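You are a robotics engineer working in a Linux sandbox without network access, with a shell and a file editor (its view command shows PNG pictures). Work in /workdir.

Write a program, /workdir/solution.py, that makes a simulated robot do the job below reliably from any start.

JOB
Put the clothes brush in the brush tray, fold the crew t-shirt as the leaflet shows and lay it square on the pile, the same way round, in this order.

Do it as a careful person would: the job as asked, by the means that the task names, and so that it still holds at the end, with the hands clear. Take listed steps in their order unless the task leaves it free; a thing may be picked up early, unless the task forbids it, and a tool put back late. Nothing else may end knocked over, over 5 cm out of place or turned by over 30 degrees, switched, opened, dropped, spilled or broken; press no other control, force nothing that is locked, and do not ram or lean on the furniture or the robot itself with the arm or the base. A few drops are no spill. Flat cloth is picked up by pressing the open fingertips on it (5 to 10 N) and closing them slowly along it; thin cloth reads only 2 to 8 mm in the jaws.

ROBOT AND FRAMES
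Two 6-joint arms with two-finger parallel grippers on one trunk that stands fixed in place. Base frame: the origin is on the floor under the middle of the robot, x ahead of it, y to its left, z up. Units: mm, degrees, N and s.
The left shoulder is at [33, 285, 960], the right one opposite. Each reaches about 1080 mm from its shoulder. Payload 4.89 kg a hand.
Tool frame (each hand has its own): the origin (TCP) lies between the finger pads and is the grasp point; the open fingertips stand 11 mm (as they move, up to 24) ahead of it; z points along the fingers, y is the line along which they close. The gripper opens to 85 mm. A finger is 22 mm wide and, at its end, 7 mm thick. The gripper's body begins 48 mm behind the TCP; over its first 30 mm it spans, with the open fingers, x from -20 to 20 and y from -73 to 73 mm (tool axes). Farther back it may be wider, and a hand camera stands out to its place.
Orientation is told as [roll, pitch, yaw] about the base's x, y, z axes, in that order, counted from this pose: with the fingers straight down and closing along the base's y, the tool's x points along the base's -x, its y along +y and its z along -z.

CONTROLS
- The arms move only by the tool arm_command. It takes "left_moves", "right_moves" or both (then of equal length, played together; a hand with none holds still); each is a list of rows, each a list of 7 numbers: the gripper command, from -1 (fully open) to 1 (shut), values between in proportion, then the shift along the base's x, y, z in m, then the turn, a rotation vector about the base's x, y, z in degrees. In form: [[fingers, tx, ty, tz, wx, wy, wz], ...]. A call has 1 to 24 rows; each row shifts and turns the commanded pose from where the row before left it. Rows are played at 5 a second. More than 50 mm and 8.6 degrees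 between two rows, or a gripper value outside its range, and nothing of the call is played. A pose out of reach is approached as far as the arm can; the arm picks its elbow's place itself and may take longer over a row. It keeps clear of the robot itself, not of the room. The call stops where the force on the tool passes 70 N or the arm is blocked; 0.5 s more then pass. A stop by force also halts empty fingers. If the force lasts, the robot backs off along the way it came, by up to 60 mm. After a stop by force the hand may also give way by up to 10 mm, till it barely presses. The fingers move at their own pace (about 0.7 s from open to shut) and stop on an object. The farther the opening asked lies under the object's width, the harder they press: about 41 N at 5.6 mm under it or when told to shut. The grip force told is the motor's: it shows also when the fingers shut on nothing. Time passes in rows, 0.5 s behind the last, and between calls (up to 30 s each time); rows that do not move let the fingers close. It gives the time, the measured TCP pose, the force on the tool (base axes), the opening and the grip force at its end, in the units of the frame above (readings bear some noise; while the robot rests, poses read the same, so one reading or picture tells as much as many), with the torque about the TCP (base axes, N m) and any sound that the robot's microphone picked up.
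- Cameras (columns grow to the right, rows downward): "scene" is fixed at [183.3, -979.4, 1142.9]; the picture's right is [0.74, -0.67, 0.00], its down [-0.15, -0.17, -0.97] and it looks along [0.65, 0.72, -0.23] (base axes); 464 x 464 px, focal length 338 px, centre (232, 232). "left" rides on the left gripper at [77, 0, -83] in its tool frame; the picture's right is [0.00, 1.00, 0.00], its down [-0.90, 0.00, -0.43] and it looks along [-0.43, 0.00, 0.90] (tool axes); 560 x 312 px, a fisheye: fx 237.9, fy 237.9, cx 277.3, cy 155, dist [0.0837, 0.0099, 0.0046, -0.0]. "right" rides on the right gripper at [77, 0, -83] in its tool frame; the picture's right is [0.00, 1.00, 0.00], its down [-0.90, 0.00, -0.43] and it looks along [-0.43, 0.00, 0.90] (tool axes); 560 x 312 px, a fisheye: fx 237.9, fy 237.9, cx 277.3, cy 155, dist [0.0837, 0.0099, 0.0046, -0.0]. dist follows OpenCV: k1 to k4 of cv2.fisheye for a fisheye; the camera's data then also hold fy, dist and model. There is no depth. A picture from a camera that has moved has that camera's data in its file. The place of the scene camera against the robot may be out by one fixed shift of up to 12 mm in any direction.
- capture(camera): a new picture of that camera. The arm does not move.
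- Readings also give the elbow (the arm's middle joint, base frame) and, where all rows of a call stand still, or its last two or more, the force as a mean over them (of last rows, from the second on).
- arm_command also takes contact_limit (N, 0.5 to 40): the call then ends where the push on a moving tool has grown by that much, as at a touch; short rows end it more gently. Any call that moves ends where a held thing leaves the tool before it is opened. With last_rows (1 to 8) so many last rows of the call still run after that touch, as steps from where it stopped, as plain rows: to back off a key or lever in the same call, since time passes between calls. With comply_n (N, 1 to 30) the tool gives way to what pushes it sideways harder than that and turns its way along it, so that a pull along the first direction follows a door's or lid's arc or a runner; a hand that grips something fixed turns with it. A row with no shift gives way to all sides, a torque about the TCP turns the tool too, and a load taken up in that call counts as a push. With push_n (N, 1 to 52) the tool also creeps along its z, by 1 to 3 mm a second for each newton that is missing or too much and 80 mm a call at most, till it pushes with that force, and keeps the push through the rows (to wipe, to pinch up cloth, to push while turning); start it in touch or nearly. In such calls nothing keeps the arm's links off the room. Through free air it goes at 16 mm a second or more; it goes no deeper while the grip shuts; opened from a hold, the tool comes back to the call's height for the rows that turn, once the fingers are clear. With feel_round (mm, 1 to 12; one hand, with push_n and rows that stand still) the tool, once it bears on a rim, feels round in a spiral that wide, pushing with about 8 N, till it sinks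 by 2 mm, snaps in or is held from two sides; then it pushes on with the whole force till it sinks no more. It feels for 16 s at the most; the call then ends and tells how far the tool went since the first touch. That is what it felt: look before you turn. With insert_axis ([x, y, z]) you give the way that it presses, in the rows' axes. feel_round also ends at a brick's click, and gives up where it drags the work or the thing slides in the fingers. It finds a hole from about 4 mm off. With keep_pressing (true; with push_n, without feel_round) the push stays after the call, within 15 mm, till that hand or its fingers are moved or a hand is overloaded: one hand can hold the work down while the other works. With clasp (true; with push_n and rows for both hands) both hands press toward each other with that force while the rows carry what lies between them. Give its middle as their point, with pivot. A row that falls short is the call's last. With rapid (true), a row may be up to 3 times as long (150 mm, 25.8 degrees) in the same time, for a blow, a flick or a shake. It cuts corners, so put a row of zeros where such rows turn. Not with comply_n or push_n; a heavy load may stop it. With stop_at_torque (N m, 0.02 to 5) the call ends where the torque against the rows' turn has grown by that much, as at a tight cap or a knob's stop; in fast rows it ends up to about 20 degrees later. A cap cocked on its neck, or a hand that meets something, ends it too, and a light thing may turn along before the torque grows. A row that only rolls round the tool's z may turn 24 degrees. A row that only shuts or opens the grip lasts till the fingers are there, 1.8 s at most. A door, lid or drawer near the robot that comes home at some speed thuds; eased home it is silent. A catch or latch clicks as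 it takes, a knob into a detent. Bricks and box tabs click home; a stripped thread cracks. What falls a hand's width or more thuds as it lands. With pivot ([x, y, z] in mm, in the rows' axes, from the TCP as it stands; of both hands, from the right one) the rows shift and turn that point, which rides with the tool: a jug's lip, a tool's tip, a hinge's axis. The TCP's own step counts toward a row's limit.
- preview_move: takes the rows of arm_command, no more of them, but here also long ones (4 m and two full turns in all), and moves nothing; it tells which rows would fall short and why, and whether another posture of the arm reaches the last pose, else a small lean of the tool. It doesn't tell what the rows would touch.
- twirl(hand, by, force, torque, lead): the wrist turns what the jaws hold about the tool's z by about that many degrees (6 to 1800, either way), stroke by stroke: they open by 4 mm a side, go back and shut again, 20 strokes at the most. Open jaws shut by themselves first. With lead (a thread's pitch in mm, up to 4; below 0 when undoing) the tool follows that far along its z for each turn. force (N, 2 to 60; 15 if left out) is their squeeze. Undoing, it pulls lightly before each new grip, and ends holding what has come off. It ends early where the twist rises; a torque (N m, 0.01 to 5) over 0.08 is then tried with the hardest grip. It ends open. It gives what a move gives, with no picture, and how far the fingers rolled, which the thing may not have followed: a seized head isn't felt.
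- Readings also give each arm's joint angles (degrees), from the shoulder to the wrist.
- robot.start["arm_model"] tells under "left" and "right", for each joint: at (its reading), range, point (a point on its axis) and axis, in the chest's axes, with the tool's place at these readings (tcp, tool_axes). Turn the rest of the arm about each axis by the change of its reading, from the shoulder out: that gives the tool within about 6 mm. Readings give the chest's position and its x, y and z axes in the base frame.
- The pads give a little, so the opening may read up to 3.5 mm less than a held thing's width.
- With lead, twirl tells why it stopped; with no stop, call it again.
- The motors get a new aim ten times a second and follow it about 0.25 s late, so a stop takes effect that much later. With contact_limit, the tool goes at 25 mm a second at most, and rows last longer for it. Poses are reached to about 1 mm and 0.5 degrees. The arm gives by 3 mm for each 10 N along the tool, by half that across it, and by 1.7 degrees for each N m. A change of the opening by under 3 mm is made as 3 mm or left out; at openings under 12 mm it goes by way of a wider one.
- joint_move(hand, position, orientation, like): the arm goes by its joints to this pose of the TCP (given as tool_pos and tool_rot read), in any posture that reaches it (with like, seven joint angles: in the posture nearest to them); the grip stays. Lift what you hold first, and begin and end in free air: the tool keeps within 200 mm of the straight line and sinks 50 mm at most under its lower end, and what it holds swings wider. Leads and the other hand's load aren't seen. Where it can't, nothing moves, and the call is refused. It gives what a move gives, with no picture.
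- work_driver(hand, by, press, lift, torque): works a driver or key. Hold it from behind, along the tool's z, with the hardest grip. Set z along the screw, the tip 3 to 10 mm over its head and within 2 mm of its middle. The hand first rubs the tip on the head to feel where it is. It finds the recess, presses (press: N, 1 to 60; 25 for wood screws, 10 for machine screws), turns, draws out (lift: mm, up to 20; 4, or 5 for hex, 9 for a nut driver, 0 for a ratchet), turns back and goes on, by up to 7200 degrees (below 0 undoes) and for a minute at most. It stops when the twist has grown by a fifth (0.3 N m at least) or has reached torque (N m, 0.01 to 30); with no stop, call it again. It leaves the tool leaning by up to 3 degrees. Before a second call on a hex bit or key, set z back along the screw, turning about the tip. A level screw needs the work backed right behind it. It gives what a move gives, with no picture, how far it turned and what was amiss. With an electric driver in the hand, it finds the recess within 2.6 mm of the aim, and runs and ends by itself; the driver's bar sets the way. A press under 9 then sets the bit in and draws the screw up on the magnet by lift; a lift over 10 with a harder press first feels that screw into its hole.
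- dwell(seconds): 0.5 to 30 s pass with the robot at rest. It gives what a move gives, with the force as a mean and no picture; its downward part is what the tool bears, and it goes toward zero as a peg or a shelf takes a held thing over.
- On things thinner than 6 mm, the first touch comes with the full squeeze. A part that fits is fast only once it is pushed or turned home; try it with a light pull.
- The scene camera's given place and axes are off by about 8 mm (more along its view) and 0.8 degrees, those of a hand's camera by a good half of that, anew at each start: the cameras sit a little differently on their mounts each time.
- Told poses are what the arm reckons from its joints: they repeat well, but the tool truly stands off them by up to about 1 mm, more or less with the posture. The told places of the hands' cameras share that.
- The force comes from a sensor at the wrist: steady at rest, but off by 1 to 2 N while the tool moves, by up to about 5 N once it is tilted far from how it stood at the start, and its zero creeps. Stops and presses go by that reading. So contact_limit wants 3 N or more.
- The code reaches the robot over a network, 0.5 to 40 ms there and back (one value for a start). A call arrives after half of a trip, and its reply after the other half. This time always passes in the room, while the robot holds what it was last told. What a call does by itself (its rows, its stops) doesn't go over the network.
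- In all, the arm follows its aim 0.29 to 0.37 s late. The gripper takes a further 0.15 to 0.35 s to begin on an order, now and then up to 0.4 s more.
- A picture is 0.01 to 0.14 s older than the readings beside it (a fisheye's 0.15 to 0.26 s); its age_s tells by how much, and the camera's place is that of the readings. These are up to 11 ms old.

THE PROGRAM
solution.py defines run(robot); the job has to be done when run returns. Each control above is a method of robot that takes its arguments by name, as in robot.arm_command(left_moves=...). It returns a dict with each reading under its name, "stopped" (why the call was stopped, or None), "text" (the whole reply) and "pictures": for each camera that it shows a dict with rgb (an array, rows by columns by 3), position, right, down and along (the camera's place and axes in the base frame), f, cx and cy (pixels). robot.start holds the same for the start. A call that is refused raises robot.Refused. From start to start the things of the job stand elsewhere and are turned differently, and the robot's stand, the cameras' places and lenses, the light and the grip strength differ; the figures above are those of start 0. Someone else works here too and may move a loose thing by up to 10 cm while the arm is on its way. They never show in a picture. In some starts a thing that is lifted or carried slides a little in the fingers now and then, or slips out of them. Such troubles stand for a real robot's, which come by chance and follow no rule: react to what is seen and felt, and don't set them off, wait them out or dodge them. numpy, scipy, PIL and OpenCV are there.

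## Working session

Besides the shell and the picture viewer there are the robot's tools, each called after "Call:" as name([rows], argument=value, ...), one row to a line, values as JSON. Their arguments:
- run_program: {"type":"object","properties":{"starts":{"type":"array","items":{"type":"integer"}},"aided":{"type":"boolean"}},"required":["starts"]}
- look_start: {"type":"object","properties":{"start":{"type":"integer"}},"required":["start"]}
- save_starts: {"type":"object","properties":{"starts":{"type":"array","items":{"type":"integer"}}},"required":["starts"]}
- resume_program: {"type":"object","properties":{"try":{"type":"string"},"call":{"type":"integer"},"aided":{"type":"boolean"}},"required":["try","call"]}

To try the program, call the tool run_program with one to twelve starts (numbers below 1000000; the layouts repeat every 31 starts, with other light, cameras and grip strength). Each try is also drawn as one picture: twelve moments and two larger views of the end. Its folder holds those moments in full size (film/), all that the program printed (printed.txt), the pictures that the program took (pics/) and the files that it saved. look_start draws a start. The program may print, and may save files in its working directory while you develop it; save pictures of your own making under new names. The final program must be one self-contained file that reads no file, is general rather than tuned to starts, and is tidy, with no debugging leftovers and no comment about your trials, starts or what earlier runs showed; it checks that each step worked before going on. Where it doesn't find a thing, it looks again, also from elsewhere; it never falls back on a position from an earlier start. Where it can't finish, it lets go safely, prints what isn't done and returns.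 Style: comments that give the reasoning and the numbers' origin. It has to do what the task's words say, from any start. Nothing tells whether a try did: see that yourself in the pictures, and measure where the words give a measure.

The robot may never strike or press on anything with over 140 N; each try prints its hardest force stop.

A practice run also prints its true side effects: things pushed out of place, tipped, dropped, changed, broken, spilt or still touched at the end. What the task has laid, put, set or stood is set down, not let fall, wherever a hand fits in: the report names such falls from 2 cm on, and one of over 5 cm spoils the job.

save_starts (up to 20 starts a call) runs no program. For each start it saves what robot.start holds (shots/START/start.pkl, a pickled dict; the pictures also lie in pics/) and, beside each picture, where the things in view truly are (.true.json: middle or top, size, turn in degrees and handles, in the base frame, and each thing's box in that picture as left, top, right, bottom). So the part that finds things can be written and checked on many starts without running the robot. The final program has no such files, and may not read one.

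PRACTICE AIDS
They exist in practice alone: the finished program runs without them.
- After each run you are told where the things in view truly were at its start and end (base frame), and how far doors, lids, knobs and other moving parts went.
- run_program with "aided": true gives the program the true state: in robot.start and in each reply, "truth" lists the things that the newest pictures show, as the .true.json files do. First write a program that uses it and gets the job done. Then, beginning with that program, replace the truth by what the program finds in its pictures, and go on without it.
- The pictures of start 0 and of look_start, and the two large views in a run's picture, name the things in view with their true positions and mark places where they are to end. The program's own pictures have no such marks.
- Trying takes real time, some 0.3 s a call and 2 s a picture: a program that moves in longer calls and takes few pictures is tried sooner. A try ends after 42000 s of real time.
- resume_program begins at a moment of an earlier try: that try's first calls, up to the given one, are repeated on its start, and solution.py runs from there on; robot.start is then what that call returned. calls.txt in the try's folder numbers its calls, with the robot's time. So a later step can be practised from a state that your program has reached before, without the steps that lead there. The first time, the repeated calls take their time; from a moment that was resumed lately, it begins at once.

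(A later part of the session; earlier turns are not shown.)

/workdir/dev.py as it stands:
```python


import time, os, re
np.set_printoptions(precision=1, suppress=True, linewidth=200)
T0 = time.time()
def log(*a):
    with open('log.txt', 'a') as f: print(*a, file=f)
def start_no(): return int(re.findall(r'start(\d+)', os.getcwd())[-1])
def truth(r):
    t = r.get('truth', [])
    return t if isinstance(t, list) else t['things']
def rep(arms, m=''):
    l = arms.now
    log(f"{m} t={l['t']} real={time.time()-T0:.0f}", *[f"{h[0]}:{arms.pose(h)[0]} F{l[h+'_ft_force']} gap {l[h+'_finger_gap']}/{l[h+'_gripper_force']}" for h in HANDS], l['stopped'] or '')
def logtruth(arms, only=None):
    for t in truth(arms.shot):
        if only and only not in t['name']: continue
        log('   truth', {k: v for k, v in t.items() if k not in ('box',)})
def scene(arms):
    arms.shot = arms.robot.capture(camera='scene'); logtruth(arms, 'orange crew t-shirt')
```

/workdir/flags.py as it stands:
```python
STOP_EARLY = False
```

```bash
cd /workdir; ls; wc -l core.py arms.py find.py dev.py flags.py job.py; cat core.py
```

```text
arms.py
core.py
dev.py
dv.py
exp_push.py
fin.py
find.py
flags.py
hm.py
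hm2.py
job.py
job_012.py
job_016.py
job_019.py
job_021.py
job_only.py
last.py
lay.py
lay2.py
lib.py
main.py
mk.sh
mock.py
mock2.py
mock3.py
mont.py
oldlib.py
pics
post.py
q1.py
rel.py
runs
shots
show.py
solution.py
start0
steps.py
stubs.py
stubs2.py
t1.py
t10.py
t11.py
t2.py
t3.py
t4.py
t5.py
t6.py
t7.py
t8.py
t9.py
top.py
tr.py
v
  165 core.py
  168 arms.py
  222 find.py
   20 dev.py
    1 flags.py
  582 job.py
 1158 total
import copy
import math
import re
import numpy as np
import cv2
from scipy.optimize import least_squares
from scipy.spatial.transform import Rotation

HANDS = ('left', 'right')
TABLE = 740.0


def vec(*values):
    return np.array(values, float)


def heading(degrees):
    return vec(math.cos(math.radians(degrees)), math.sin(math.radians(degrees)))


def bearing(direction):
    return math.degrees(math.atan2(direction[1], direction[0]))


def at(xy, z):
    xy = np.asarray(xy, float)[..., :2]
    return np.concatenate([xy, np.broadcast_to(z, xy.shape[:-1])[..., None]], -1)


# ---------------------------------------------------------------- pictures

class Picture:
    """A hand camera's picture with a colour score: 0 on the table, 1 on cloth."""

    def __init__(self, data):
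        self.data = data
        self.axes = np.transpose([data['right'], data['down'], data['along']])
        self.eye = vec(*data['position'])
        self.rgb = cv2.GaussianBlur(data['rgb'].astype(np.float32), (0, 0), 0.6)
        red, green, blue = np.moveaxis(self.rgb, -1, 0)
        warmth = (red - blue) / (red + blue + 6)
        lit = self.rgb.max(-1) > 50
        cold = warmth[lit & (warmth < -0.07)]
        warm = warmth[lit & (warmth > 0.35) & (green < 0.75 * red)]
        table = np.median(cold) if cold.size > 500 else -0.22
        cloth = np.median(warm) if warm.size > 500 else 0.58
        self.score = ((warmth - table) / (cloth - table)).astype(np.float32)

    def remounted(self, mount):
        """The same picture from a camera turned (3 angles) and shifted (3 lengths) in its own axes."""
        other = copy.copy(self)
        other.axes = self.axes @ Rotation.from_rotvec(mount[:3], degrees=True).as_matrix()
        other.eye = self.eye + self.axes @ mount[3:]
        return other

    def pixel(self, points):
        d = self.data
        x, y, z = np.moveaxis((np.asarray(points, float) - self.eye) @ self.axes, -1, 0)
        r = np.maximum(np.hypot(x, y), 1e-9)
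        angle = np.arctan2(r, z)
        scale = angle * np.polyval([*d['dist'][::-1], 1], angle ** 2) / r
        return np.stack([d['cx'] + d['f'] * x * scale, d['cy'] + d['fy'] * y * scale], -1)

    def sample(self, image, points):
        """The image's values at a 2-D array of points; NaN outside the picture."""
        uv = self.pixel(points).astype(np.float32)
        return cv2.remap(image, uv[..., 0], uv[..., 1], cv2.INTER_LINEAR,
                         borderMode=cv2.BORDER_CONSTANT, borderValue=[math.nan] * 3)


def edge_offsets(picture, points, normals, z, span):
    """How far along each normal cloth gives way to bare table (NaN where it doesn't)."""
    steps = np.arange(-span - 9, span + 10, 1.0)
    s = picture.sample(picture.score, at(points[:, None] + steps[:, None] * normals[:, None], z))
    before, inner, outer, after = s[:, :-19], s[:, 9:-10], s[:, 10:-9], s[:, 19:]
    hit = (before > 0.7) & (inner >= 0.5) & (outer < 0.5) & (after < 0.2)
    offsets = steps[9:-10] + (inner - 0.5) / np.maximum(inner - outer, 1e-6)
    offsets = np.where(hit, offsets, np.inf)
    best = offsets[np.arange(len(points)), np.abs(offsets).argmin(1)]
    return np.where(np.isfinite(best), best, np.nan)


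def along_outline(corners, counts):
    points, normals = [], []
    for a, b, n in zip(corners, corners[1:], counts):
        d = (b - a) / np.linalg.norm(b - a)
        points.append(a + (np.arange(n)[:, None] + 0.5) / max(n, 1) * (b - a))
        normals.append(np.tile([d[1], -d[0]], (n, 1)))
    return np.concatenate(points), np.concatenate(normals)


def fit_outline(pictures, outline, guess, doubt, z, spans=(60, 45, 30, 20, 14, 14), hidden=None):
    guess, doubt = np.array(guess, float), np.array(doubt, float)
    p = guess.copy()
    counts = np.ceil(np.linalg.norm(np.diff(outline(p), axis=0), axis=1) / 6).astype(int)
    for span in spans:
        points, normals = along_outline(outline(p), counts)
        slopes = np.stack([((along_outline(outline(p + e), counts)[0] - points) * normals).sum(1) / 0.1
                           for e in np.eye(len(p)) * 0.1], 1)
        offsets = np.stack([edge_offsets(pic, points, normals, z, span) for pic in pictures])
        nearness = np.stack([np.linalg.norm(at(points, z) - pic.eye, axis=1) ** -4 for pic in pictures])
        nearness = nearness / nearness.max(0) * np.isfinite(offsets)
        seen = nearness.sum(0) > 0
        if hidden:
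            seen &= ~hidden(points)
        offset = np.nansum(offsets * nearness, 0) / np.maximum(nearness.sum(0), 1e-9)
        step = np.zeros(len(p))
        for _ in range(5):
            miss = offset - slopes @ step
            w = seen / (1 + (miss / (span / 4)) ** 2) / 10 ** 2
            step = np.linalg.solve(slopes.T @ (slopes * w[:, None]) + np.diag(doubt ** -2),
                                   slopes.T @ (w * offset) + (guess - p) / doubt ** 2)
        p += step
    miss = np.where(seen, offset - slopes @ step, np.nan)
    return p, points + normals * np.nan_to_num(offset)[:, None], miss


# ---------------------------------------------------------------- the shirt's shape

LENGTH, HALF = 677.0, 248.0
TOP_EDGE = [(0, 21), (35, 18), (60, 11), (78, 0), (92, 15), (145, 37), (207, 62), (365, 148)]
CUFF_LOW, ARMPIT = (297, 272), (HALF, 255)


class Frame:
    """Places on the shirt: u across it, v down from the collar's points."""

    def __init__(self, x, y, angle):
        self.origin, self.angle = vec(x, y), angle
        self.up, self.across = heading(angle), heading(angle - 90)

    @classmethod
    def about(cls, place, point, angle):
        """The frame at this angle whose point (u, v) lies at place."""
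        return cls(*place[:2] - cls(0, 0, angle)(*point), angle)

    def __call__(self, u, v):
        return self.origin + np.multiply.outer(u, self.across) - np.multiply.outer(v, self.up)

    def of(self, xy):
        rel = np.asarray(xy)[..., :2] - self.origin
        return vec(rel @ self.across, -rel @ self.up)


def top_edge(u):
    return float(np.interp(abs(u), *zip(*TOP_EDGE)))


def shoulders(u_far, u_near):
    inner = [(u, v) for u, v in TOP_EDGE if u < 100]
    return [(u_far, top_edge(u_far)), *inner[:0:-1], *[(-u, v) for u, v in inner], (u_near, top_edge(u_near))]


def spread_outline(p):
    far_top, far_hem, near_hem, length, du, dv = p[3:]
    corners = [(far_hem, length), *shoulders(far_top, -TOP_EDGE[-2][0]),
               (-TOP_EDGE[-1][0] - du, TOP_EDGE[-1][1] + dv), (-CUFF_LOW[0] - du, CUFF_LOW[1] + dv),
               (-ARMPIT[0], ARMPIT[1]), (near_hem, length), (far_hem, length)]
    return Frame(*p[:3])(*np.transpose(corners))


def folded_outline(p):
    far_top, far_end, near_top, near_end, far_length, near_length = p[3:]
    corners = [(far_end, far_length), *shoulders(far_top, near_top), (near_end, near_length), (far_end, far_length)]
    return Frame(*p[:3])(*np.transpose(corners))
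```

```bash
cd /workdir; cat arms.py
```

```text
# ---------------------------------------------------------------- arms

TIP = 23.0
BASE = {'left': vec(60, 420, 960), 'right': vec(60, -420, 960)}
DOWN = np.diag([-1.0, 1.0, -1.0])
CAMERA = vec(77, 0, -83)


class GiveUp(Exception):
    pass


def swung(turn, tilt, toward):
    """The turn, with the fingertips swung by tilt toward a bearing."""
    return Rotation.from_rotvec(at(heading(toward - 90), 0.0) * tilt, degrees=True).as_matrix() @ turn


def tool(yaw=0.0, tilt=0.0, toward=0.0):
    """Fingers down, closing along y turned by yaw; then swung."""
    return swung(Rotation.from_euler('z', yaw, degrees=True).as_matrix() @ DOWN, tilt, toward)


def stretch(hand, tip, turn):
    wrist = np.asarray(tip, float) - (TIP + 242) * turn[:, 2] - BASE[hand]
    side = 1 if hand == 'left' else -1
    plane = bearing(wrist) + side * math.degrees(math.asin(134 / max(np.hypot(*wrist[:2]), 135)))
    normal = at(heading(plane + 90), 0.0)
    link = np.cross(turn[:, 2], normal)
    return np.linalg.norm(wrist - normal * (wrist @ normal) - 100 * link / np.linalg.norm(link))


def reaches(hand, tip, turn):
    return stretch(hand, tip, turn) <= 805


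def leaning(hand, tip, yaw, toward=None, least=0):
    """The most upright turn with which the hand reaches tip (failing that, the best one)."""
    if toward is None:
        toward = bearing(tip[:2] - BASE[hand][:2]) + (8 if hand == 'left' else -8)
    turns = [tool(yaw, tilt, toward) for tilt in range(least, 62, 2)]
    return min(turns, key=lambda turn: max(stretch(hand, tip, turn), 798))


def pitched(hand, tip, yaw, lean, pitch=0):
    """The turn with this lean in the plane of the pads, tipped out of that plane as near to pitch as the reach allows."""
    values = sorted(range(-56, 57, 2), key=lambda value: abs(value - pitch))
    turns = [swung(tool(yaw, lean, yaw), value, yaw + 90) for value in values]
    return min(turns, key=lambda turn: max(stretch(hand, tip, turn), 800))


def eased(hand, tip, turn):
    """The turn, with the fingers swung away from the shoulder as far as the reach needs."""
    turns = [swung(turn, tilt, bearing(tip - BASE[hand])) for tilt in range(0, 26)]
    return min(turns, key=lambda turn: max(stretch(hand, tip, turn), 808))


def roll(hand, tip, turn):
    """The hand's yaw counted from its arm's direction; the wrist cannot take this past 180 degrees."""
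    *_, z, w = Rotation.from_matrix(turn @ DOWN).as_quat()
    return (2 * math.degrees(math.atan2(z, w)) - bearing(tip - BASE[hand]) + 180) % 360 - 180


class Arms:
    def __init__(self, robot):
        self.robot, self.now = robot, robot.start
        self.aim = {hand: self.pose(hand) for hand in HANDS}
        self.jaw = {hand: (0.0 if self.now[hand + '_gripper_force'] > 2 else self.gap(hand)) for hand in HANDS}
        self.mount = {hand: np.zeros(6) for hand in HANDS}

    def pose(self, hand):
        turn = Rotation.from_euler('xyz', self.now[hand + '_tool_rot'], degrees=True).as_matrix() @ DOWN
        return vec(*self.now[hand + '_tool_pos']) + TIP * turn[:, 2], turn

    def tip(self, hand):
        return self.aim[hand][0].copy()

    def turn(self, hand):
        return self.aim[hand][1]

    def gap(self, hand):
        return self.now[hand + '_finger_gap']

    def force(self, hand):
        return vec(*self.now[hand + '_ft_force'])

    def picture(self, hand):
        self.shot = self.robot.capture(camera=hand)
        return Picture(self.shot['pictures'][hand]).remounted(self.mount[hand])

    def legs(self, ways, hands, step):
        """The ways with nothing left open, and with a stop put in where a wrist has far to turn."""
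        legs, aim, jaw = [], dict(self.aim), dict(self.jaw)
        for way in ways:
            goals, halfway, far_round = {}, {}, False
            for hand in hands:
                tip, turn, gap = (*way.get(hand, ()), None, None, None)[:3]
                tip = aim[hand][0] if tip is None else np.asarray(tip, float)
                turn = eased(hand, tip, aim[hand][1] if turn is None else turn)
                jaw[hand] = jaw[hand] if gap is None else gap
                rolls, middle = (roll(hand, *aim[hand]), roll(hand, tip, turn)), (tip + aim[hand][0]) / 2
                far_round |= np.ptp(rolls) > 140
                goals[hand] = halfway[hand] = tip, turn, jaw[hand]
                if hand in way:
                    halfway[hand] = middle, leaning(hand, middle, np.mean(rolls) + bearing(middle - BASE[hand])), jaw[hand]
                aim[hand] = tip, turn
            legs += [(poses, way.get('step', step)) for poses in ([halfway, goals] if far_round else [goals])]
        return legs

    def rows(self, legs, hands):
        """Each hand's rows for the legs, and the leg that each row belongs to."""
        rows, owners = {hand: [] for hand in hands}, []
        for index, (poses, step) in enumerate(legs):
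            count, changes = 1, {}
            for hand, (tip, turn, gap) in poses.items():
                old_tip, old_turn = self.aim[hand]
                shift = tip - old_tip - TIP * (turn[:, 2] - old_turn[:, 2])
                spin = Rotation.from_matrix(turn @ old_turn.T).as_rotvec(degrees=True)
                count = max(count, math.ceil(np.linalg.norm(shift) / step), math.ceil(np.linalg.norm(spin) / 8.4))
                self.aim[hand], self.jaw[hand], changes[hand] = (tip, turn), gap, vec(*shift / 1000, *spin)
            for hand, change in changes.items():
                rows[hand] += [[1 - self.jaw[hand] / 42.5, *(change / count).tolist()]] * count
            owners += [index] * count
        return rows, owners

    def command(self, rows, options):
        try:
            self.now = self.robot.arm_command(**{hand + '_moves': moves for hand, moves in rows.items()}, **options)
        except self.robot.Refused as refusal:
            log('   !refused', refusal)
            if 'may have moved' not in str(refusal):
                raise
            self.now = {**self.robot.dwell(seconds=0.5), 'stopped': 'broken off'}
        return self.now['stopped']

    def move(self, *ways, step=45.0, batch=14, **options):
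        """Each way maps a hand to (tip, turn, gap); None keeps a value. Returns why it stopped, or None."""
        hands = [hand for hand in HANDS if any(hand in way for way in ways)]
        legs = self.legs(ways, hands, step)
        for _ in range(3):
            starts = {hand: tip - TIP * turn[:, 2] for hand, (tip, turn) in self.aim.items()}
            rows, owners = self.rows(legs, hands)
            tracks = {hand: starts[hand] + 1000 * np.cumsum(rows[hand], 0)[:, 1:4] for hand in hands}
            for part in np.array_split(np.arange(len(owners)), math.ceil(len(owners) / batch)):
                stop = self.command({hand: rows[hand][part[0]:part[-1] + 1] for hand in hands}, options)
                off = np.max([np.linalg.norm(tracks[hand][part] - self.now[hand + '_tool_pos'], axis=1) for hand in hands], 0)
                if stop or off[-1] > 9:
                    break
            else:
                return None
            log('   !off', off.round(), stop, self.now['text'][:260].replace('\n', ' '))
            self.aim.update({hand: self.pose(hand) for hand in hands})
            letting_go = all(self.jaw[hand] > 10 for hand in hands)
            if stop and 'broken off' not in stop and not (letting_go and 'left the tool' in stop):
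                self.jaw.update({hand: gap for hand, (_, _, gap) in legs[owners[part[off.argmin()]]][0].items()})
                return stop
            legs = legs[owners[part[off.argmin()]]:]
        return stop or 'out of reach'

    def go(self, step=45.0, contact_limit=None, **way):
        return self.move(way, step=step, **({'contact_limit': contact_limit} if contact_limit else {}))


def eye_at(eye, yaw, tilt, aside=0.0):
    """Hand pose that puts the camera at eye, the open fingers swung by tilt toward the picture's bottom."""
    turn = swung(tool(yaw, tilt, yaw), aside, yaw + 90)
    return eye - turn @ CAMERA + TIP * turn[:, 2], turn, 85
```

```bash
cd /workdir; cat job.py
```

```text
# ---------------------------------------------------------------- the job

WIDTH, FOLDED_LENGTH = 284.0, 360.0
REST = {'left': (vec(560, 560, 1080), tool(), 85), 'right': (vec(560, -620, 1080), tool(), 85)}
OTHER = {'left': 'right', 'right': 'left'}
UP = vec(0, 0, 1)


def mirrored(point, a, b):
    d = (b - a) / np.linalg.norm(b - a)
    return 2 * (a + d * ((point - a) @ d)) - point


def sink(turn, gap):
    """How far the lowest corner of the fingertips lies under their middle."""
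    return 11 * abs(turn[2, 0]) + (gap / 2 + 5) * abs(turn[2, 1]) + (13 * (gap / 85) ** 2.5 - 2) * turn[2, 2]


class Spot:
    """Where and how a hand comes down on cloth; rim is the cloth's edge there as (point, outward direction)."""

    def __init__(self, place, turn, gap, layers, floor=TABLE, rim=None, force=6.5):
        self.turn, self.gap, self.rim, self.force = turn, gap, rim, force
        self.level = floor + 1.5 * layers
        self.tip = at(place, floor + sink(turn, gap) + (0.9 * layers - 1) * (rim is None))


def bite(hand, point, inward, depth, gap, layers, yaw, least=0):
    """A pinch across the cloth's edge, the inner finger landing depth inside it."""
    place = point + heading(inward) * (depth - gap / 2)
    turn = leaning(hand, at(place, TABLE), yaw, (yaw + 90) % 180 - 90, least)
    if depth > gap + 3:
        spot = Spot(place, turn, gap, layers)
    else:
        spot = Spot(place, swung(turn, math.degrees(0.8 * layers / gap), inward), gap, layers, rim=True)
    spot.rim, spot.lean = (point, -heading(inward)), round(math.degrees(math.acos(min(-turn[2, 2], 1))))
    return spot


class Job:
    def __init__(self, robot):
        self.arms = Arms(robot)
        self.tray = None

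    # ---- looking

    def look(self, *ways, **poses):
        self.arms.move(*ways, poses, {hand: () for hand in poses})
        return [self.arms.picture(hand) for hand in poses]

    def overview(self, *ways, left=380, right=-300, back=0):
        return self.look(*ways, left=eye_at(vec(600 - back, left, 1290), 0, 7.5), right=eye_at(vec(600 - back, right, 1290), 0, 7.5))

    def search(self, what, finder):
        for place in ({}, dict(left=520, right=-480), dict(left=220, right=-180, back=50)):
            found = finder(self.overview(**place))
            if found is not None:
                return found
        raise GiveUp(what + ' not found')

    def survey(self):
        eyes = {'left': vec(600, 380, 1290), 'right': vec(600, -300, 1290)}
        turned = self.look(left=eye_at(eyes['left'], -90, 7.5), right=eye_at(eyes['right'], 90, 7.5))
        tilted = self.look(left=eye_at(eyes['left'], 0, 7.5, -40), right=eye_at(eyes['right'], 0, 7.5, 40))
        for hand, *pictures in zip(HANDS, self.overview(), turned, tilted):
            self.arms.mount[hand] = mount_error(*pictures)
        self.edge, self.left_end = self.search('table', find_table)
        self.tray = self.search('tray', self.see_tray)
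        log('mount', *[m.round(2).tolist() for m in self.arms.mount.values()], 'table', self.edge, self.left_end)

    def locate_pile(self):
        self.see_pile(self.search('pile', lambda pictures: find_pile(pictures[1:])))

    def view_pile(self, guess):
        for back in range(0, 150, 10):
            pose = eye_at(at(guess(0, 230 + back), 1230), 0, -8)
            if reaches('right', *pose[:2]):
                break
        return self.look(right=pose)[0]

    def see_pile(self, guess):
        self.pile_view = self.view_pile(guess)
        self.pile = fit_pile([self.pile_view], guess) or self.search('pile', find_pile)
        log('pile', self.pile(0, 181), self.pile.angle); logtruth(self.arms, 'folded')

    def see_print(self, guess):
        """The laid shirt's frame, by the print on its chest."""
        picture = self.view_pile(guess)
        fit_stack(picture, guess)
        frame, match = find_chest(picture, self.print_patch, guess, PILE_TOP + 16)
        log('print', frame(0, 181), frame.angle, 'match', round(match, 2)); logtruth(self.arms)
        if match < 0.5:
            raise GiveUp("the shirt's print does not show on the pile")
        return frame

    # ---- brush and tray

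    def see_tray(self, pictures):
        return find_tray(pictures, self.edge, self.left_end, self.tray.angle if self.tray else 90)

    def look_into_tray(self):
        """The tray, seen from straight above, and whether the brush lies in it."""
        for _ in range(3):
            pictures = self.look(left=eye_at(at(self.tray.centre, 1060), 0, -10))
            tray, before = self.see_tray(pictures), self.tray
            self.tray = tray or self.search('tray', self.see_tray)
            if tray and np.linalg.norm(tray.centre - before.centre) < 45:
                break
        brush = find_brush(*pictures)
        log('tray', self.tray.centre, self.tray.angle, self.tray.size, 'brush', brush); logtruth(self.arms, 'brush')
        if not brush:
            return False
        ends = brush[0][:2] + np.outer([1, -1], heading(brush[1])) * BRUSH_SIZE[0] / 2 - self.tray.centre
        return np.all(np.abs(ends @ np.transpose([heading(self.tray.angle), heading(self.tray.angle + 90)])) < (90, 30))

    def stow_brush(self):
        def nearest_brush(pictures):
            brushes = [(np.linalg.norm(found[0] - picture.eye), *found, pictures)
                       for picture in pictures if (found := find_brush(picture))]
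            return min(brushes, key=lambda item: item[0])[1:] if brushes else None

        for _ in range(7):
            top, angle, pictures = self.search('brush', nearest_brush)
            log('brush', top, angle); logtruth(self.arms, 'brush')
            hand = 'left' if stretch('left', top - 25 * UP, tool(angle)) < 816 else 'right'
            if not self.take_brush(hand, top, angle):
                continue
            if hand == 'left':
                self.brush_into_tray()
            else:
                self.set_brush_down(hand, self.free_spot(pictures), 0, TABLE)
            self.arms.move({hand: (at(self.arms.tip(hand), TABLE + 150),)}, {hand: (None, None, 85)})
            if hand == 'left' and self.look_into_tray():
                return
        raise GiveUp('the brush is not in the tray')

    def take_brush(self, hand, top, angle):
        arms = self.arms
        arms.go(**{OTHER[hand]: REST[OTHER[hand]]})
        for _ in range(3):
            hover = top + 108 * UP
            found = find_brush(*self.look(**{hand: (hover, leaning(hand, hover, angle), 85)}))
            if not found:
                return False
            moved = np.linalg.norm(found[0] - top)
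            top, angle = found
            if moved < 20:
                break
        arms.go(**{hand: (top + 10 * UP, leaning(hand, top, angle), 70)})
        stop = arms.go(**{hand: (top - 24 * UP,)}, contact_limit=8)
        if not stop:
            arms.go(**{hand: (None, None, 0)})
        rep(arms, 'brush grip')
        if stop or not self.holds_brush(hand):
            arms.move({hand: (None, None, 75)}, {hand: (top + 80 * UP,)})
            return False
        self.above_foot = arms.tip(hand)[2] - (top[2] - BRUSH_HEIGHT)
        arms.go(**{hand: (at(arms.tip(hand), max(top[2] + 10, TABLE + 100)),)}, step=30)
        return self.holds_brush(hand)

    def holds_brush(self, hand):
        return 28 < self.arms.gap(hand) < 50

    def free_spot(self, pictures):
        """The clearest bit of table, for the brush lying along x, that both hands reach."""
        room = CELL * cv2.distanceTransform(np.uint8(plan_view(pictures, TABLE)[0] < 0.2), cv2.DIST_L2, 5)
        room = cv2.erode(room, np.ones((int(80 / CELL), 1)))[::4, ::4]
        for index in np.argsort(-room, axis=None):
            spot = GRID[::4, ::4].reshape(-1, 2)[index]
            if room.flat[index] < 26:
                break
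            if spot[0] < 900 and abs(spot[1]) < 330 and all(stretch(hand, at(spot, TABLE + 10), tool()) < 808 for hand in HANDS):
                return spot
        raise GiveUp('no free place to pass the brush to the left hand')

    def set_brush_down(self, hand, spot, angle, floor):
        arms = self.arms
        down = at(spot, floor + self.above_foot)
        arms.move({hand: (at(spot, arms.tip(hand)[2]), tool(angle))}, {hand: (down + 30 * UP,)})
        if self.holds_brush(hand):
            arms.go(**{hand: (down - 14 * UP,)}, step=3.2, contact_limit=4)
        rep(arms, 'brush down')
        arms.move({hand: (None, None, 56)})

    def brush_into_tray(self):
        for offset in (vec(40, -200, 200), vec(0, -240, 300), vec(60, -130, 330)):
            tray = self.see_tray(self.look(left=(at(self.tray.centre, TABLE) + offset, tool())))
            if tray or not self.holds_brush('left'):
                break
        self.tray = tray or self.tray
        log('tray', self.tray.centre, self.tray.angle)
        if self.holds_brush('left'):
            self.set_brush_down('left', self.tray.centre - 10 * heading(self.tray.angle), self.tray.angle - 180, TABLE + 4)

    def shift_tray(self, centre, angle):
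        """Drag the tray, just seen from above, by the end wall that it had on its left."""
        arms = self.arms

        def grip(centre, angle, up=0):
            return {'left': (at(centre + heading(angle) * (TRAY_SIZE[0] / 2 + outward), TABLE + 10 + up), tool(angle - 90))}

        for outward in (0, 4, -3, 8, 0):
            tray = self.tray
            if np.linalg.norm(centre - tray.centre) + abs(angle - tray.angle) < 18:
                return
            arms.move({'left': (*grip(tray.centre, tray.angle, 60)['left'], 21)}, grip(tray.centre, tray.angle, 22))
            if not arms.move(grip(tray.centre, tray.angle), contact_limit=5):
                arms.go(left=(None, None, 0))
                rep(arms, 'tray grip')
                if 1 < arms.gap('left') < 10:
                    clear = grip(vec(self.edge + 115, self.left_end - 150), min(angle, tray.angle), 2)
                    arms.move(*[clear] * (abs(angle - tray.angle) > 45), grip(centre, angle, 2))
                    tray.centre, tray.angle = centre.copy(), angle
            arms.move({'left': (None, None, 21)}, {'left': (arms.tip('left') + 60 * UP,)})
            self.look_into_tray()
        raise GiveUp('the tray would not move')

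    # ---- handling cloth

    def press(self, spots):
        """Open fingertips onto the cloth. spots: hand -> Spot."""
        arms = self.arms
        tips = {hand: spot.tip.copy() for hand, spot in spots.items()}
        arms.move({hand: (tips[hand] + 80 * UP, spot.turn, spot.gap) for hand, spot in spots.items()},
                  {hand: (tips[hand] + 35 * UP,) for hand in spots}, {hand: () for hand in spots}, batch=10)
        zero = {hand: arms.force(hand)[2] for hand in spots}
        for hand, spot in spots.items():
            if spot.rim:
                point, out = spot.rim
                offsets = edge_offsets(arms.picture(hand), point + np.outer([-4, 0, 4], [out[1], -out[0]]),
                                       np.tile(out, (3, 1)), spot.level, 18)
                log('  rim', hand, offsets)
                if np.isfinite(offsets).any():
                    tips[hand][:2] += np.nanmedian(offsets) * out
        arms.move({hand: (tips[hand] + 9 * UP,) for hand in spots}, {hand: (tips[hand],) for hand in spots})
        for _ in range(5):
            short = {hand: spot.force - (arms.force(hand)[2] - zero[hand]) for hand, spot in spots.items() if spot.force}
            rep(arms, '  press')
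            if all(-0.55 < value / spots[hand].force < 0.35 for hand, value in short.items()):
                break
            arms.go(**{hand: (arms.tip(hand) - np.clip(0.42 * value, -3, 2.7) * UP,) for hand, value in short.items()})

    def pinch(self, spots, closer=0.0, lift=14):
        arms = self.arms
        todo = dict(spots)
        for attempt in range(2):
            self.press(todo)
            for hand in todo: arms.picture(hand)
            shifts = {hand: at(heading(bearing(arms.tip(OTHER[hand]) - arms.tip(hand))) * closer * (len(todo) == 2), 1.6) for hand in todo}
            arms.go(**{hand: (arms.tip(hand) + shifts[hand], None, 0) for hand in todo})
            rep(arms, '  shut')
            arms.move({hand: (arms.tip(hand) + 3 * UP,) for hand in todo}, {hand: (arms.tip(hand) + lift * UP,) for hand in todo})
            rep(arms, '  pinched')
            self.peek(*spots)
            todo = {hand: spots[hand] for hand in todo if arms.gap(hand) < 0.8}
            if not todo:
                return
            for spot in todo.values():
                if spot.rim:
                    spot.tip[:2] -= 14 * spot.rim[1]
                    spot.rim = None
                spot.gap = max(spot.gap, 40)
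        raise GiveUp('the cloth would not come up')

    def let_go(self, *hands, gap=34, onward=vec(0, 0)):
        arms = self.arms
        rep(arms, '  before letting go'); self.peek(*hands)
        ways = [{hand: (None, None, gap) for hand in hands}]
        if onward.any():
            ways.append({hand: (arms.tip(hand) + at(onward, -5.0),) for hand in hands})
            ways[-1]['step'] = 20
        ways.append({hand: (arms.tip(hand) + at(onward, 35.0) - 45 * arms.turn(hand)[:, 2],) for hand in hands})
        arms.move(*ways)

    def peek(self, *hands):
        for hand in hands:
            self.arms.picture(hand)
        scene(self.arms)

    def fit(self, pictures, outline, guess, doubt, z):
        p, _, miss = fit_outline(pictures, outline, guess, doubt, z, hidden=lambda xy: over(self.pile, xy, 15))
        log('  guess', np.array(guess, float)); log('  FIT  ', p, 'seen', np.isfinite(miss).mean().round(2), 'good', np.mean(np.abs(miss) < 6).round(2))
        rep(self.arms, '  measured'); scene(self.arms)
        return p

    def measure(self, outline, guess, doubt, z):
        middle = Frame(*guess[:3])
        pictures = self.overview(left=max(middle(0, 60)[1], 120), right=min(middle(0, 600)[1], middle(0, 60)[1] - 440, 0))
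        return self.fit(pictures, outline, guess, doubt, z)

    def pile_side(self):
        return self.pile(-PILE_WIDTH / 2, vec(0, PILE_LENGTH))[:, 1].max()

    # ---- folding

    def spread(self):
        arms, edge = self.arms, self.edge
        heap = self.search('shirt', lambda pictures: find_heap(pictures, self.pile))
        middle = (heap.min(0) + heap.max(0)) / 2
        for back, side in ((225, 0), (190, 40), (260, -40)):
            eyes = [vec(heap[:, 0].max() - back, middle[1] + side + y, 1080) for y in (200, -170)]
            pictures = self.look(left=eye_at(eyes[0], 0, 7.5), right=eye_at(eyes[1], 0, 7.5))
            necks = [neck for picture in pictures if (neck := find_neck([picture], self.pile))]
            log('necks', [(n.origin, round(n.angle, 1)) for n in necks])
            if necks:
                break
        else:
            raise GiveUp("the shirt's collar was not found")
        neck = Frame(*np.mean([[*each.origin, each.angle] for each in necks], 0))
< truncated lines 312-318 >
... = 585.0, 62.0
        high = TABLE + 387
        arms.move({'left': (arms.tip('left') + (-60, 40, 155),), 'right': (arms.tip('right') + (-80, -60, 175),)},
                  {'left': (vec(edge, hem_y + span - 40, high), tool(36)), 'right': (vec(edge, hem_y + 20, high + ahead), tool(-15))})
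        rep(arms, 'up')
        arms.go(left=(vec(edge - 150, hem_y + span, high), tool(72)), right=(vec(edge - 150, hem_y, high + ahead), tool(-30)), step=30)
        while span < 635:
            tension = (arms.force('right')[1] - arms.force('left')[1]) / 2
            rep(arms, f'hang span {span} tension {tension:.1f}')
            if tension > 1.9:
                break
            span += 10
            arms.go(left=(vec(edge - 150, hem_y + span, high),))
        self.peek('right')
        apart = math.hypot(span, ahead)
        arms.move({'left': (vec(edge - 90, hem_y + span, TABLE + 37),), 'right': (vec(edge - 90 + 0.3 * ahead, hem_y, TABLE + 37 + ahead),)},
                  {'left': (vec(edge + 40, hem_y + span, TABLE + 42),), 'right': (vec(edge + 40 + ahead, hem_y, TABLE + 42),)})
        rep(arms, 'edge')
        hem = vec(edge + 450, hem_y, TABLE + 18)
        while stretch('right', hem, tool(-30, 44, 20)) > 803:
            hem[0] -= 5
        lead = 140 - ahead
        while stretch('left', hem + (lead, apart, 3), tool(60, 46, 15)) > 803:
            lead -= 5
        ways = []
        for part in (0.55, 1.0):
            right = arms.tip('right') + part * (hem - arms.tip('right'))
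            dx = -ahead + (lead + ahead) * (0.3 if part < 1 else 1)
            left = right + (dx, math.sqrt(apart ** 2 - dx ** 2), 3)
            swing = math.degrees(math.asin((dx + ahead) / apart))
            ways.append({'left': (left, leaning('left', left, 72 - swing)), 'right': (right, leaning('right', right, -30 - swing))})
        arms.move(*ways, step=36)
        rep(arms, 'far')
        angle = bearing(left - right) - 5.8
        frame = Frame(*left[:2], angle)
        frame = Frame(*frame(-145, -62), angle)
        travel, spin, tilt, sweep = 147, -60, 40, 40
        back = -travel * at(frame.across, 0.0)
        end = right + back + 4 * UP
        arms.move({'right': (right + 0.45 * back + 45 * UP,)},
                  {'right': (end, leaning('right', end, spin - swing, angle - 75, least=tilt))}, step=30)
        self.let_go('right', gap=24, onward=-sweep * frame.across)
        self.let_go('left', gap=30)
        return self.measure(spread_outline, [*frame.origin, angle, 140, 140, -HALF, LENGTH, 0, 0],
                            [40, 40, 6, 25, 40, 12, 15, 12, 12], TABLE + 6)

    def fold_near_side(self, p):
        arms, frame = self.arms, Frame(*p[:3])
        far_top, far_hem, near_hem, length, du, dv = p[3:]
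        near_top = np.clip(0.6 * far_top - 1.6 * WIDTH / 2, -152, -128)
        near_end = np.clip(far_hem - far_top + near_top, -168, -118)
        line = frame(near_top, 37), frame(near_end, length)
        gap, depth, room, tilt, sweep = 40, 30, 3, 20, 45
        inward = frame.angle - 90
        rims = {'left': frame(-TOP_EDGE[-1][0] - du + 2, TOP_EDGE[-1][1] + dv + 5), 'right': frame(near_hem, length - 18)}
        yaws = {'left': frame.angle - 180, 'right': frame.angle}
        spots, goals = {}, {}
        for hand, more, beyond in (('left', 8, -10), ('right', 0, -12)):
            deep = max(depth + more, self.edge + room + gap / 2 - rims[hand][0])
            spots[hand] = bite(hand, rims[hand], inward, deep, gap, 2, yaws[hand])
            if rims[hand][0] < self.edge + 12:
                spots[hand].rim = None
            goals[hand] = at(mirrored(rims[hand] + deep * frame.across, *line) + beyond * frame.across, TABLE + 25)
            log('  rim', rims[hand], 'deep', deep)
        log('  near', near_top, near_end)
        self.pinch(spots)
        middle, end = {}, {}
        for hand in HANDS:
            start, goal = arms.tip(hand), goals[hand]
            end[hand] = (goal, leaning(hand, goal, yaws[hand], inward, least=-tilt))
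            middle[hand] = ((start + goal) / 2 + 0.36 * np.linalg.norm(goal - start) * UP, tool(yaws[hand]))
        arms.move(middle, end, step=38)
        self.let_go(*HANDS, gap=26, onward=sweep * frame.across)
        return self.measure(folded_outline, [*p[:3], far_top, far_hem, near_top, near_end, length, length],
                            [20, 20, 3, 8, 8, 25, 25, 8, 8], TABLE + 9)

    def draw_near(self, p):
        arms, frame = self.arms, Frame(*p[:3])
        far_top, far_end, near_top, near_end, far_length, length = p[3:]
        skew = math.degrees(math.atan2(near_top - near_end, length))
        collar_y = max(min(self.left_end - 122, self.edge - 45), self.pile_side() + 10 + max(far_length, length))
        goal = Frame(self.edge + 16 - near_top, collar_y, 90 + skew)
        points = {'left': (near_top + 22, 85), 'right': (near_end + 22, length - 45)}
        spots = {}
        for hand, point in points.items():
            place = frame(*point)
            spots[hand] = Spot(place, leaning(hand, at(place, TABLE), frame.angle - 90, frame.angle - 90), 30, 4, force=5.5)
        self.press(spots)
        spin = Rotation.from_euler('z', goal.angle - frame.angle, degrees=True).as_matrix()
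        arms.move({hand: (at(goal(*point), arms.tip(hand)[2]), spin @ arms.turn(hand)) for hand, point in points.items()}, step=32, batch=7)
        arms.go(**{hand: (arms.tip(hand) + 70 * UP,) for hand in HANDS})
        return self.measure(folded_outline, [*goal.origin, goal.angle, *p[3:]], [30, 30, 4, 8, 8, 12, 12, 8, 8], TABLE + 9)

    def pinch_end(self, p, gap, depth, layers, inset=24):
        """Pinch the end opposite the collar at both sides. Returns the cloth's points at the fingertips and the hands' leans."""
        frame = Frame(*p[:3])
        _, far_end, _, near_end, far_length, near_length = p[3:]
        inset = min(inset, (far_end - near_end - 280) / 2 + inset)
        inward = bearing(frame(far_end, far_length) - frame(near_end, near_length)) + 90
        far = bite('left', frame(far_end - inset, far_length), inward, depth, gap, layers, inward - 90)
        vee = 6 + max(0, round(0.28 * (232 - (far_end - near_end - 2 * inset))))
        near = bite('right', frame(near_end + inset, near_length), inward, depth, gap, layers, inward - 90, least=far.lean + vee)
        log('  lean', far.lean, near.lean)
        self.pinch({'left': far, 'right': near})
        return ({hand: self.arms.tip(hand)[:2] + heading(inward) * gap / 2 for hand in HANDS},
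                {'left': far.lean, 'right': near.lean})

    def fold_hem(self, p):
        arms, flat = self.arms, Frame(*p[:3])
        far_top, far_end, near_top, near_end, _, _ = p[3:]
        places, leans = self.pinch_end(p, 30, 24, 4)
        held = {hand: flat.of(place) for hand, place in places.items()}
        aside = (far_top + near_top - far_end - near_end) / 2
        crease = FOLDED_LENGTH + 4
        free = np.mean([v for _, v in held.values()]) - crease
        slide = max(flat(0, crease)[1] - 120, 25)
        frame = Frame(*flat(0, slide), flat.angle)
        log('  held', held, 'free', free, 'slide', slide)

        def way(frame, along, height, part):
            poses = {}
            for hand, (u, v) in held.items():
                tip = at(frame(u + aside * part, crease + along * (v - crease)), TABLE + height)
                poses[hand] = (tip, pitched(hand, tip, frame.angle - 90, leans[hand], -25 * (part == 1)))
            return poses

        arms.move(way(frame, 160 / free, free - 5, 0.2), way(frame, 0, free - 5, 0.5), step=42, batch=10)
        rep(arms, 'apex')
        arms.move({hand: () for hand in HANDS})
        collar = np.transpose([(far_top, 110), *shoulders(far_top, near_top), (near_top, 110)])
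        q, _, miss = fit_outline([arms.picture(hand) for hand in HANDS], lambda q: Frame(*q)(*collar),
                                 [*frame.origin, frame.angle], [15, 30, 3], TABLE + 6)
        log('  collar', frame.origin, frame.angle, q, np.mean(np.abs(miss) < 6).round(2)); scene(arms)
        if np.mean(np.abs(miss) < 6) > 0.4:
            frame = Frame(*q)
        arms.move(way(frame, -1, 32, 1), step=36, batch=10)
        self.let_go(*HANDS, gap=26, onward=35 * frame.up)
        far, near = (far_top + far_end) / 2, (near_top + near_end) / 2
        return self.measure(folded_outline, [*frame.origin, frame.angle, far_top, far, near_top, near, FOLDED_LENGTH, FOLDED_LENGTH],
                            [15, 20, 3, 6, 10, 6, 10, 25, 25], TABLE + 13)

    # ---- the pile

    def push_pile(self, goal):
        """One stroke with the open fingers against the lower shirt. Returns where the pile should now lie."""
        arms, frame = self.arms, self.pile
        way, spin = goal(*PILE_MIDDLE) - frame(*PILE_MIDDLE), goal.angle - frame.angle
        side = max((-90, 0, 90), key=lambda side: heading(frame.angle + spin / 2 + side) @ way)
        inward = heading(frame.angle + spin / 2 + side)
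        leftward = vec(-inward[1], inward[0])
        length = max(way @ inward, 2)
        slant = np.clip(1.15 * (way @ leftward) / length, -0.45, 0.45)
        depth = PILE_WIDTH / 2 if side else 368 - PILE_MIDDLE[1]
        aside = np.clip(depth * slant + 125 ** 2 * math.radians(spin) / length, -85, 85)

        def pose(part, back=0.0, up=0.0):
            angle = frame.angle + side + spin * part
            place = frame(*PILE_MIDDLE) + part * length * (inward + slant * leftward)
            place += aside * heading(angle - 90) - (depth + 4 + back) * heading(angle)
            turn = eased('right', at(place, TABLE + 5), tool(angle, 12, angle))
            return {'right': (at(place, TABLE + 2 + up + sink(turn, 85)), turn, 85)}

        log('  stroke side', side, 'slant', round(slant, 2), 'aside', round(aside), 'way', way, 'spin', round(spin, 1))
        arms.move(pose(0, 24, 90), pose(0, 24))
        arms.move(pose(0), pose(0.5), pose(1), step=28, batch=8)
        rep(arms, '  pushed')
        arms.move(pose(1, 20), pose(1, 30, 100))
        return Frame.about(frame(*PILE_MIDDLE) + length * (inward + slant / 1.15 * leftward), PILE_MIDDLE, goal.angle)

    def bring_pile(self, p):
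        crease_y = folded_outline(p)[:, 1].min()
        goal = Frame.about(vec(min(self.edge + 188, 805), min(crease_y - 205, -70)), PILE_MIDDLE, 5)
        log('goal', goal(0, 181))
        self.arms.go(left=REST['left'])
        self.see_pile(self.pile)
        self.pile_home = self.pile
        for _ in range(3):
            self.see_pile(self.push_pile(goal))
            if np.linalg.norm(self.pile(*PILE_MIDDLE) - goal(*PILE_MIDDLE)) < 45:
                break
        self.print_patch = chest(self.pile_view, self.pile, PILE_TOP, 0)
        return p

    def turn_over(self, p):
        arms, flat, pile = self.arms, Frame(*p[:3]), self.pile
        far_top, far_end, near_top, near_end, far_length, near_length = p[3:]
        inset, toe = V['hang']
        length = (far_length + near_length) / 2
        top, bottom = flat((far_top + near_top) / 2, 37), flat((far_end + near_end) / 2, length)
        packet = Frame.about(top, (0, 37), bearing(top - bottom))
        places, leans = self.pinch_end(p, 40, 30, 8, inset)
        held = {hand: packet.of(place) for hand, place in places.items()}
        down = np.mean([v for _, v in held.values()])
        log('  held', held)

        def holding(place, yaw, height, pitch, upright=1, toed=1):
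            poses = {}
            for hand, (u, v) in held.items():
                tip = at(place + u * heading(yaw) + (1 - upright) * (v - down) * heading(yaw + 90), height + upright * (v - down))
                poses[hand] = tip, pitched(hand, tip, yaw, leans[hand] - np.sign(u) * toe * toed, pitch)
            return poses

        clear, across = PILE_TOP + down + 46, pile.angle + 90
        lifted, end = packet(-70, down - 70), down + 29 + (365 - length) / 2
        arms.move(holding(packet(-20, down - 35), packet.angle - 90, TABLE + 190, 0), holding(lifted, packet.angle - 90, clear - 20, 0),
                  holding((lifted + pile(0, 130)) / 2, pile.angle + 45, clear, -22), holding(pile(0, -15), across, clear, -44), step=49, batch=12)
        rep(arms, 'over the pile'); scene(arms)
        arms.move(holding(pile(0, 125), across, PILE_TOP + 250, -46), holding(pile(0, end - 25), across, PILE_TOP + 41, -50, 0, 0.4),
                  {**holding(pile(0, end), across, PILE_TOP + 16, -50, 0, 0), 'step': 20}, step=40, batch=12)
        self.let_go(*HANDS, gap=20)
        self.arms.go(left=REST['left'])
        self.shirt = self.see_print(pile)
        log('  print at', pile.of(self.shirt(*PILE_MIDDLE)) - PILE_MIDDLE, self.shirt.angle - pile.angle); rep(arms, '  measured'); scene(arms)
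        self.inspect()
        if V['pat']:
            for v in (310, 190, 80):
                spots = {hand: Spot(pile(u, v), leaning(hand, at(pile(u, v), PILE_TOP), across, least=15), 70, 8, PILE_TOP, force=7)
                         for hand, u in (('left', -100), ('right', 100))}
                self.press(spots)
                arms.go(**{hand: (arms.tip(hand) + 80 * UP,) for hand in HANDS})
                rep(arms, 'patted'); scene(arms)
            self.arms.go(left=REST['left'])
            self.inspect()

    def return_pile(self, _):
        home = self.pile_home
        middle, skew = self.shirt.of(self.pile(*PILE_MIDDLE)), self.pile.angle - self.shirt.angle
        for _ in range(4):
            if np.linalg.norm(home(*PILE_MIDDLE) - self.pile(*PILE_MIDDLE)) + 3 * abs(home.angle - self.pile.angle) < 18:
                break
            shirt = self.see_print(self.push_pile(home))
            self.pile = Frame.about(shirt(*middle), PILE_MIDDLE, shirt.angle + skew)
            log('pile', self.pile(0, 181), self.pile.angle, 'home', home(0, 181), home.angle)
        rep(self.arms, 'returned'); scene(self.arms)

    def inspect(self):
        for u, v, aside in ((-110, 290, -14), (110, 290, 14), (110, 130, 14), (-110, 130, -14)):
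            self.look(right=eye_at(at(self.pile(u, v), 1060), self.pile.angle, 5, aside))
        log('inspected', self.arms.now['t'])


def variant(k):
    return dict(hang=((24, 8), (24, 16), (45, 0), (45, 10), (65, 0), (65, 10))[k % 6], pat=k % 4 == 3)


V = variant(start_no() // 31 - 3 if start_no() > 92 else start_no())


def run(robot):
    job = Job(robot)
    log(V)
    try:
        job.survey()
        job.stow_brush()
        home = job.tray.centre.copy(), job.tray.angle
        job.shift_tray(vec(job.edge + 115, job.left_end - 50), 180)
        job.locate_pile()
        p = job.spread()
        for step in (job.fold_near_side, job.draw_near, job.fold_hem, job.bring_pile, job.turn_over, job.return_pile):
            log('==', step.__name__)
            p = step(p)
        job.look_into_tray(); job.shift_tray(*home)
        job.overview()
    except (GiveUp, robot.Refused) as trouble:
        print('Not done:', trouble); log('Not done:', trouble)
```

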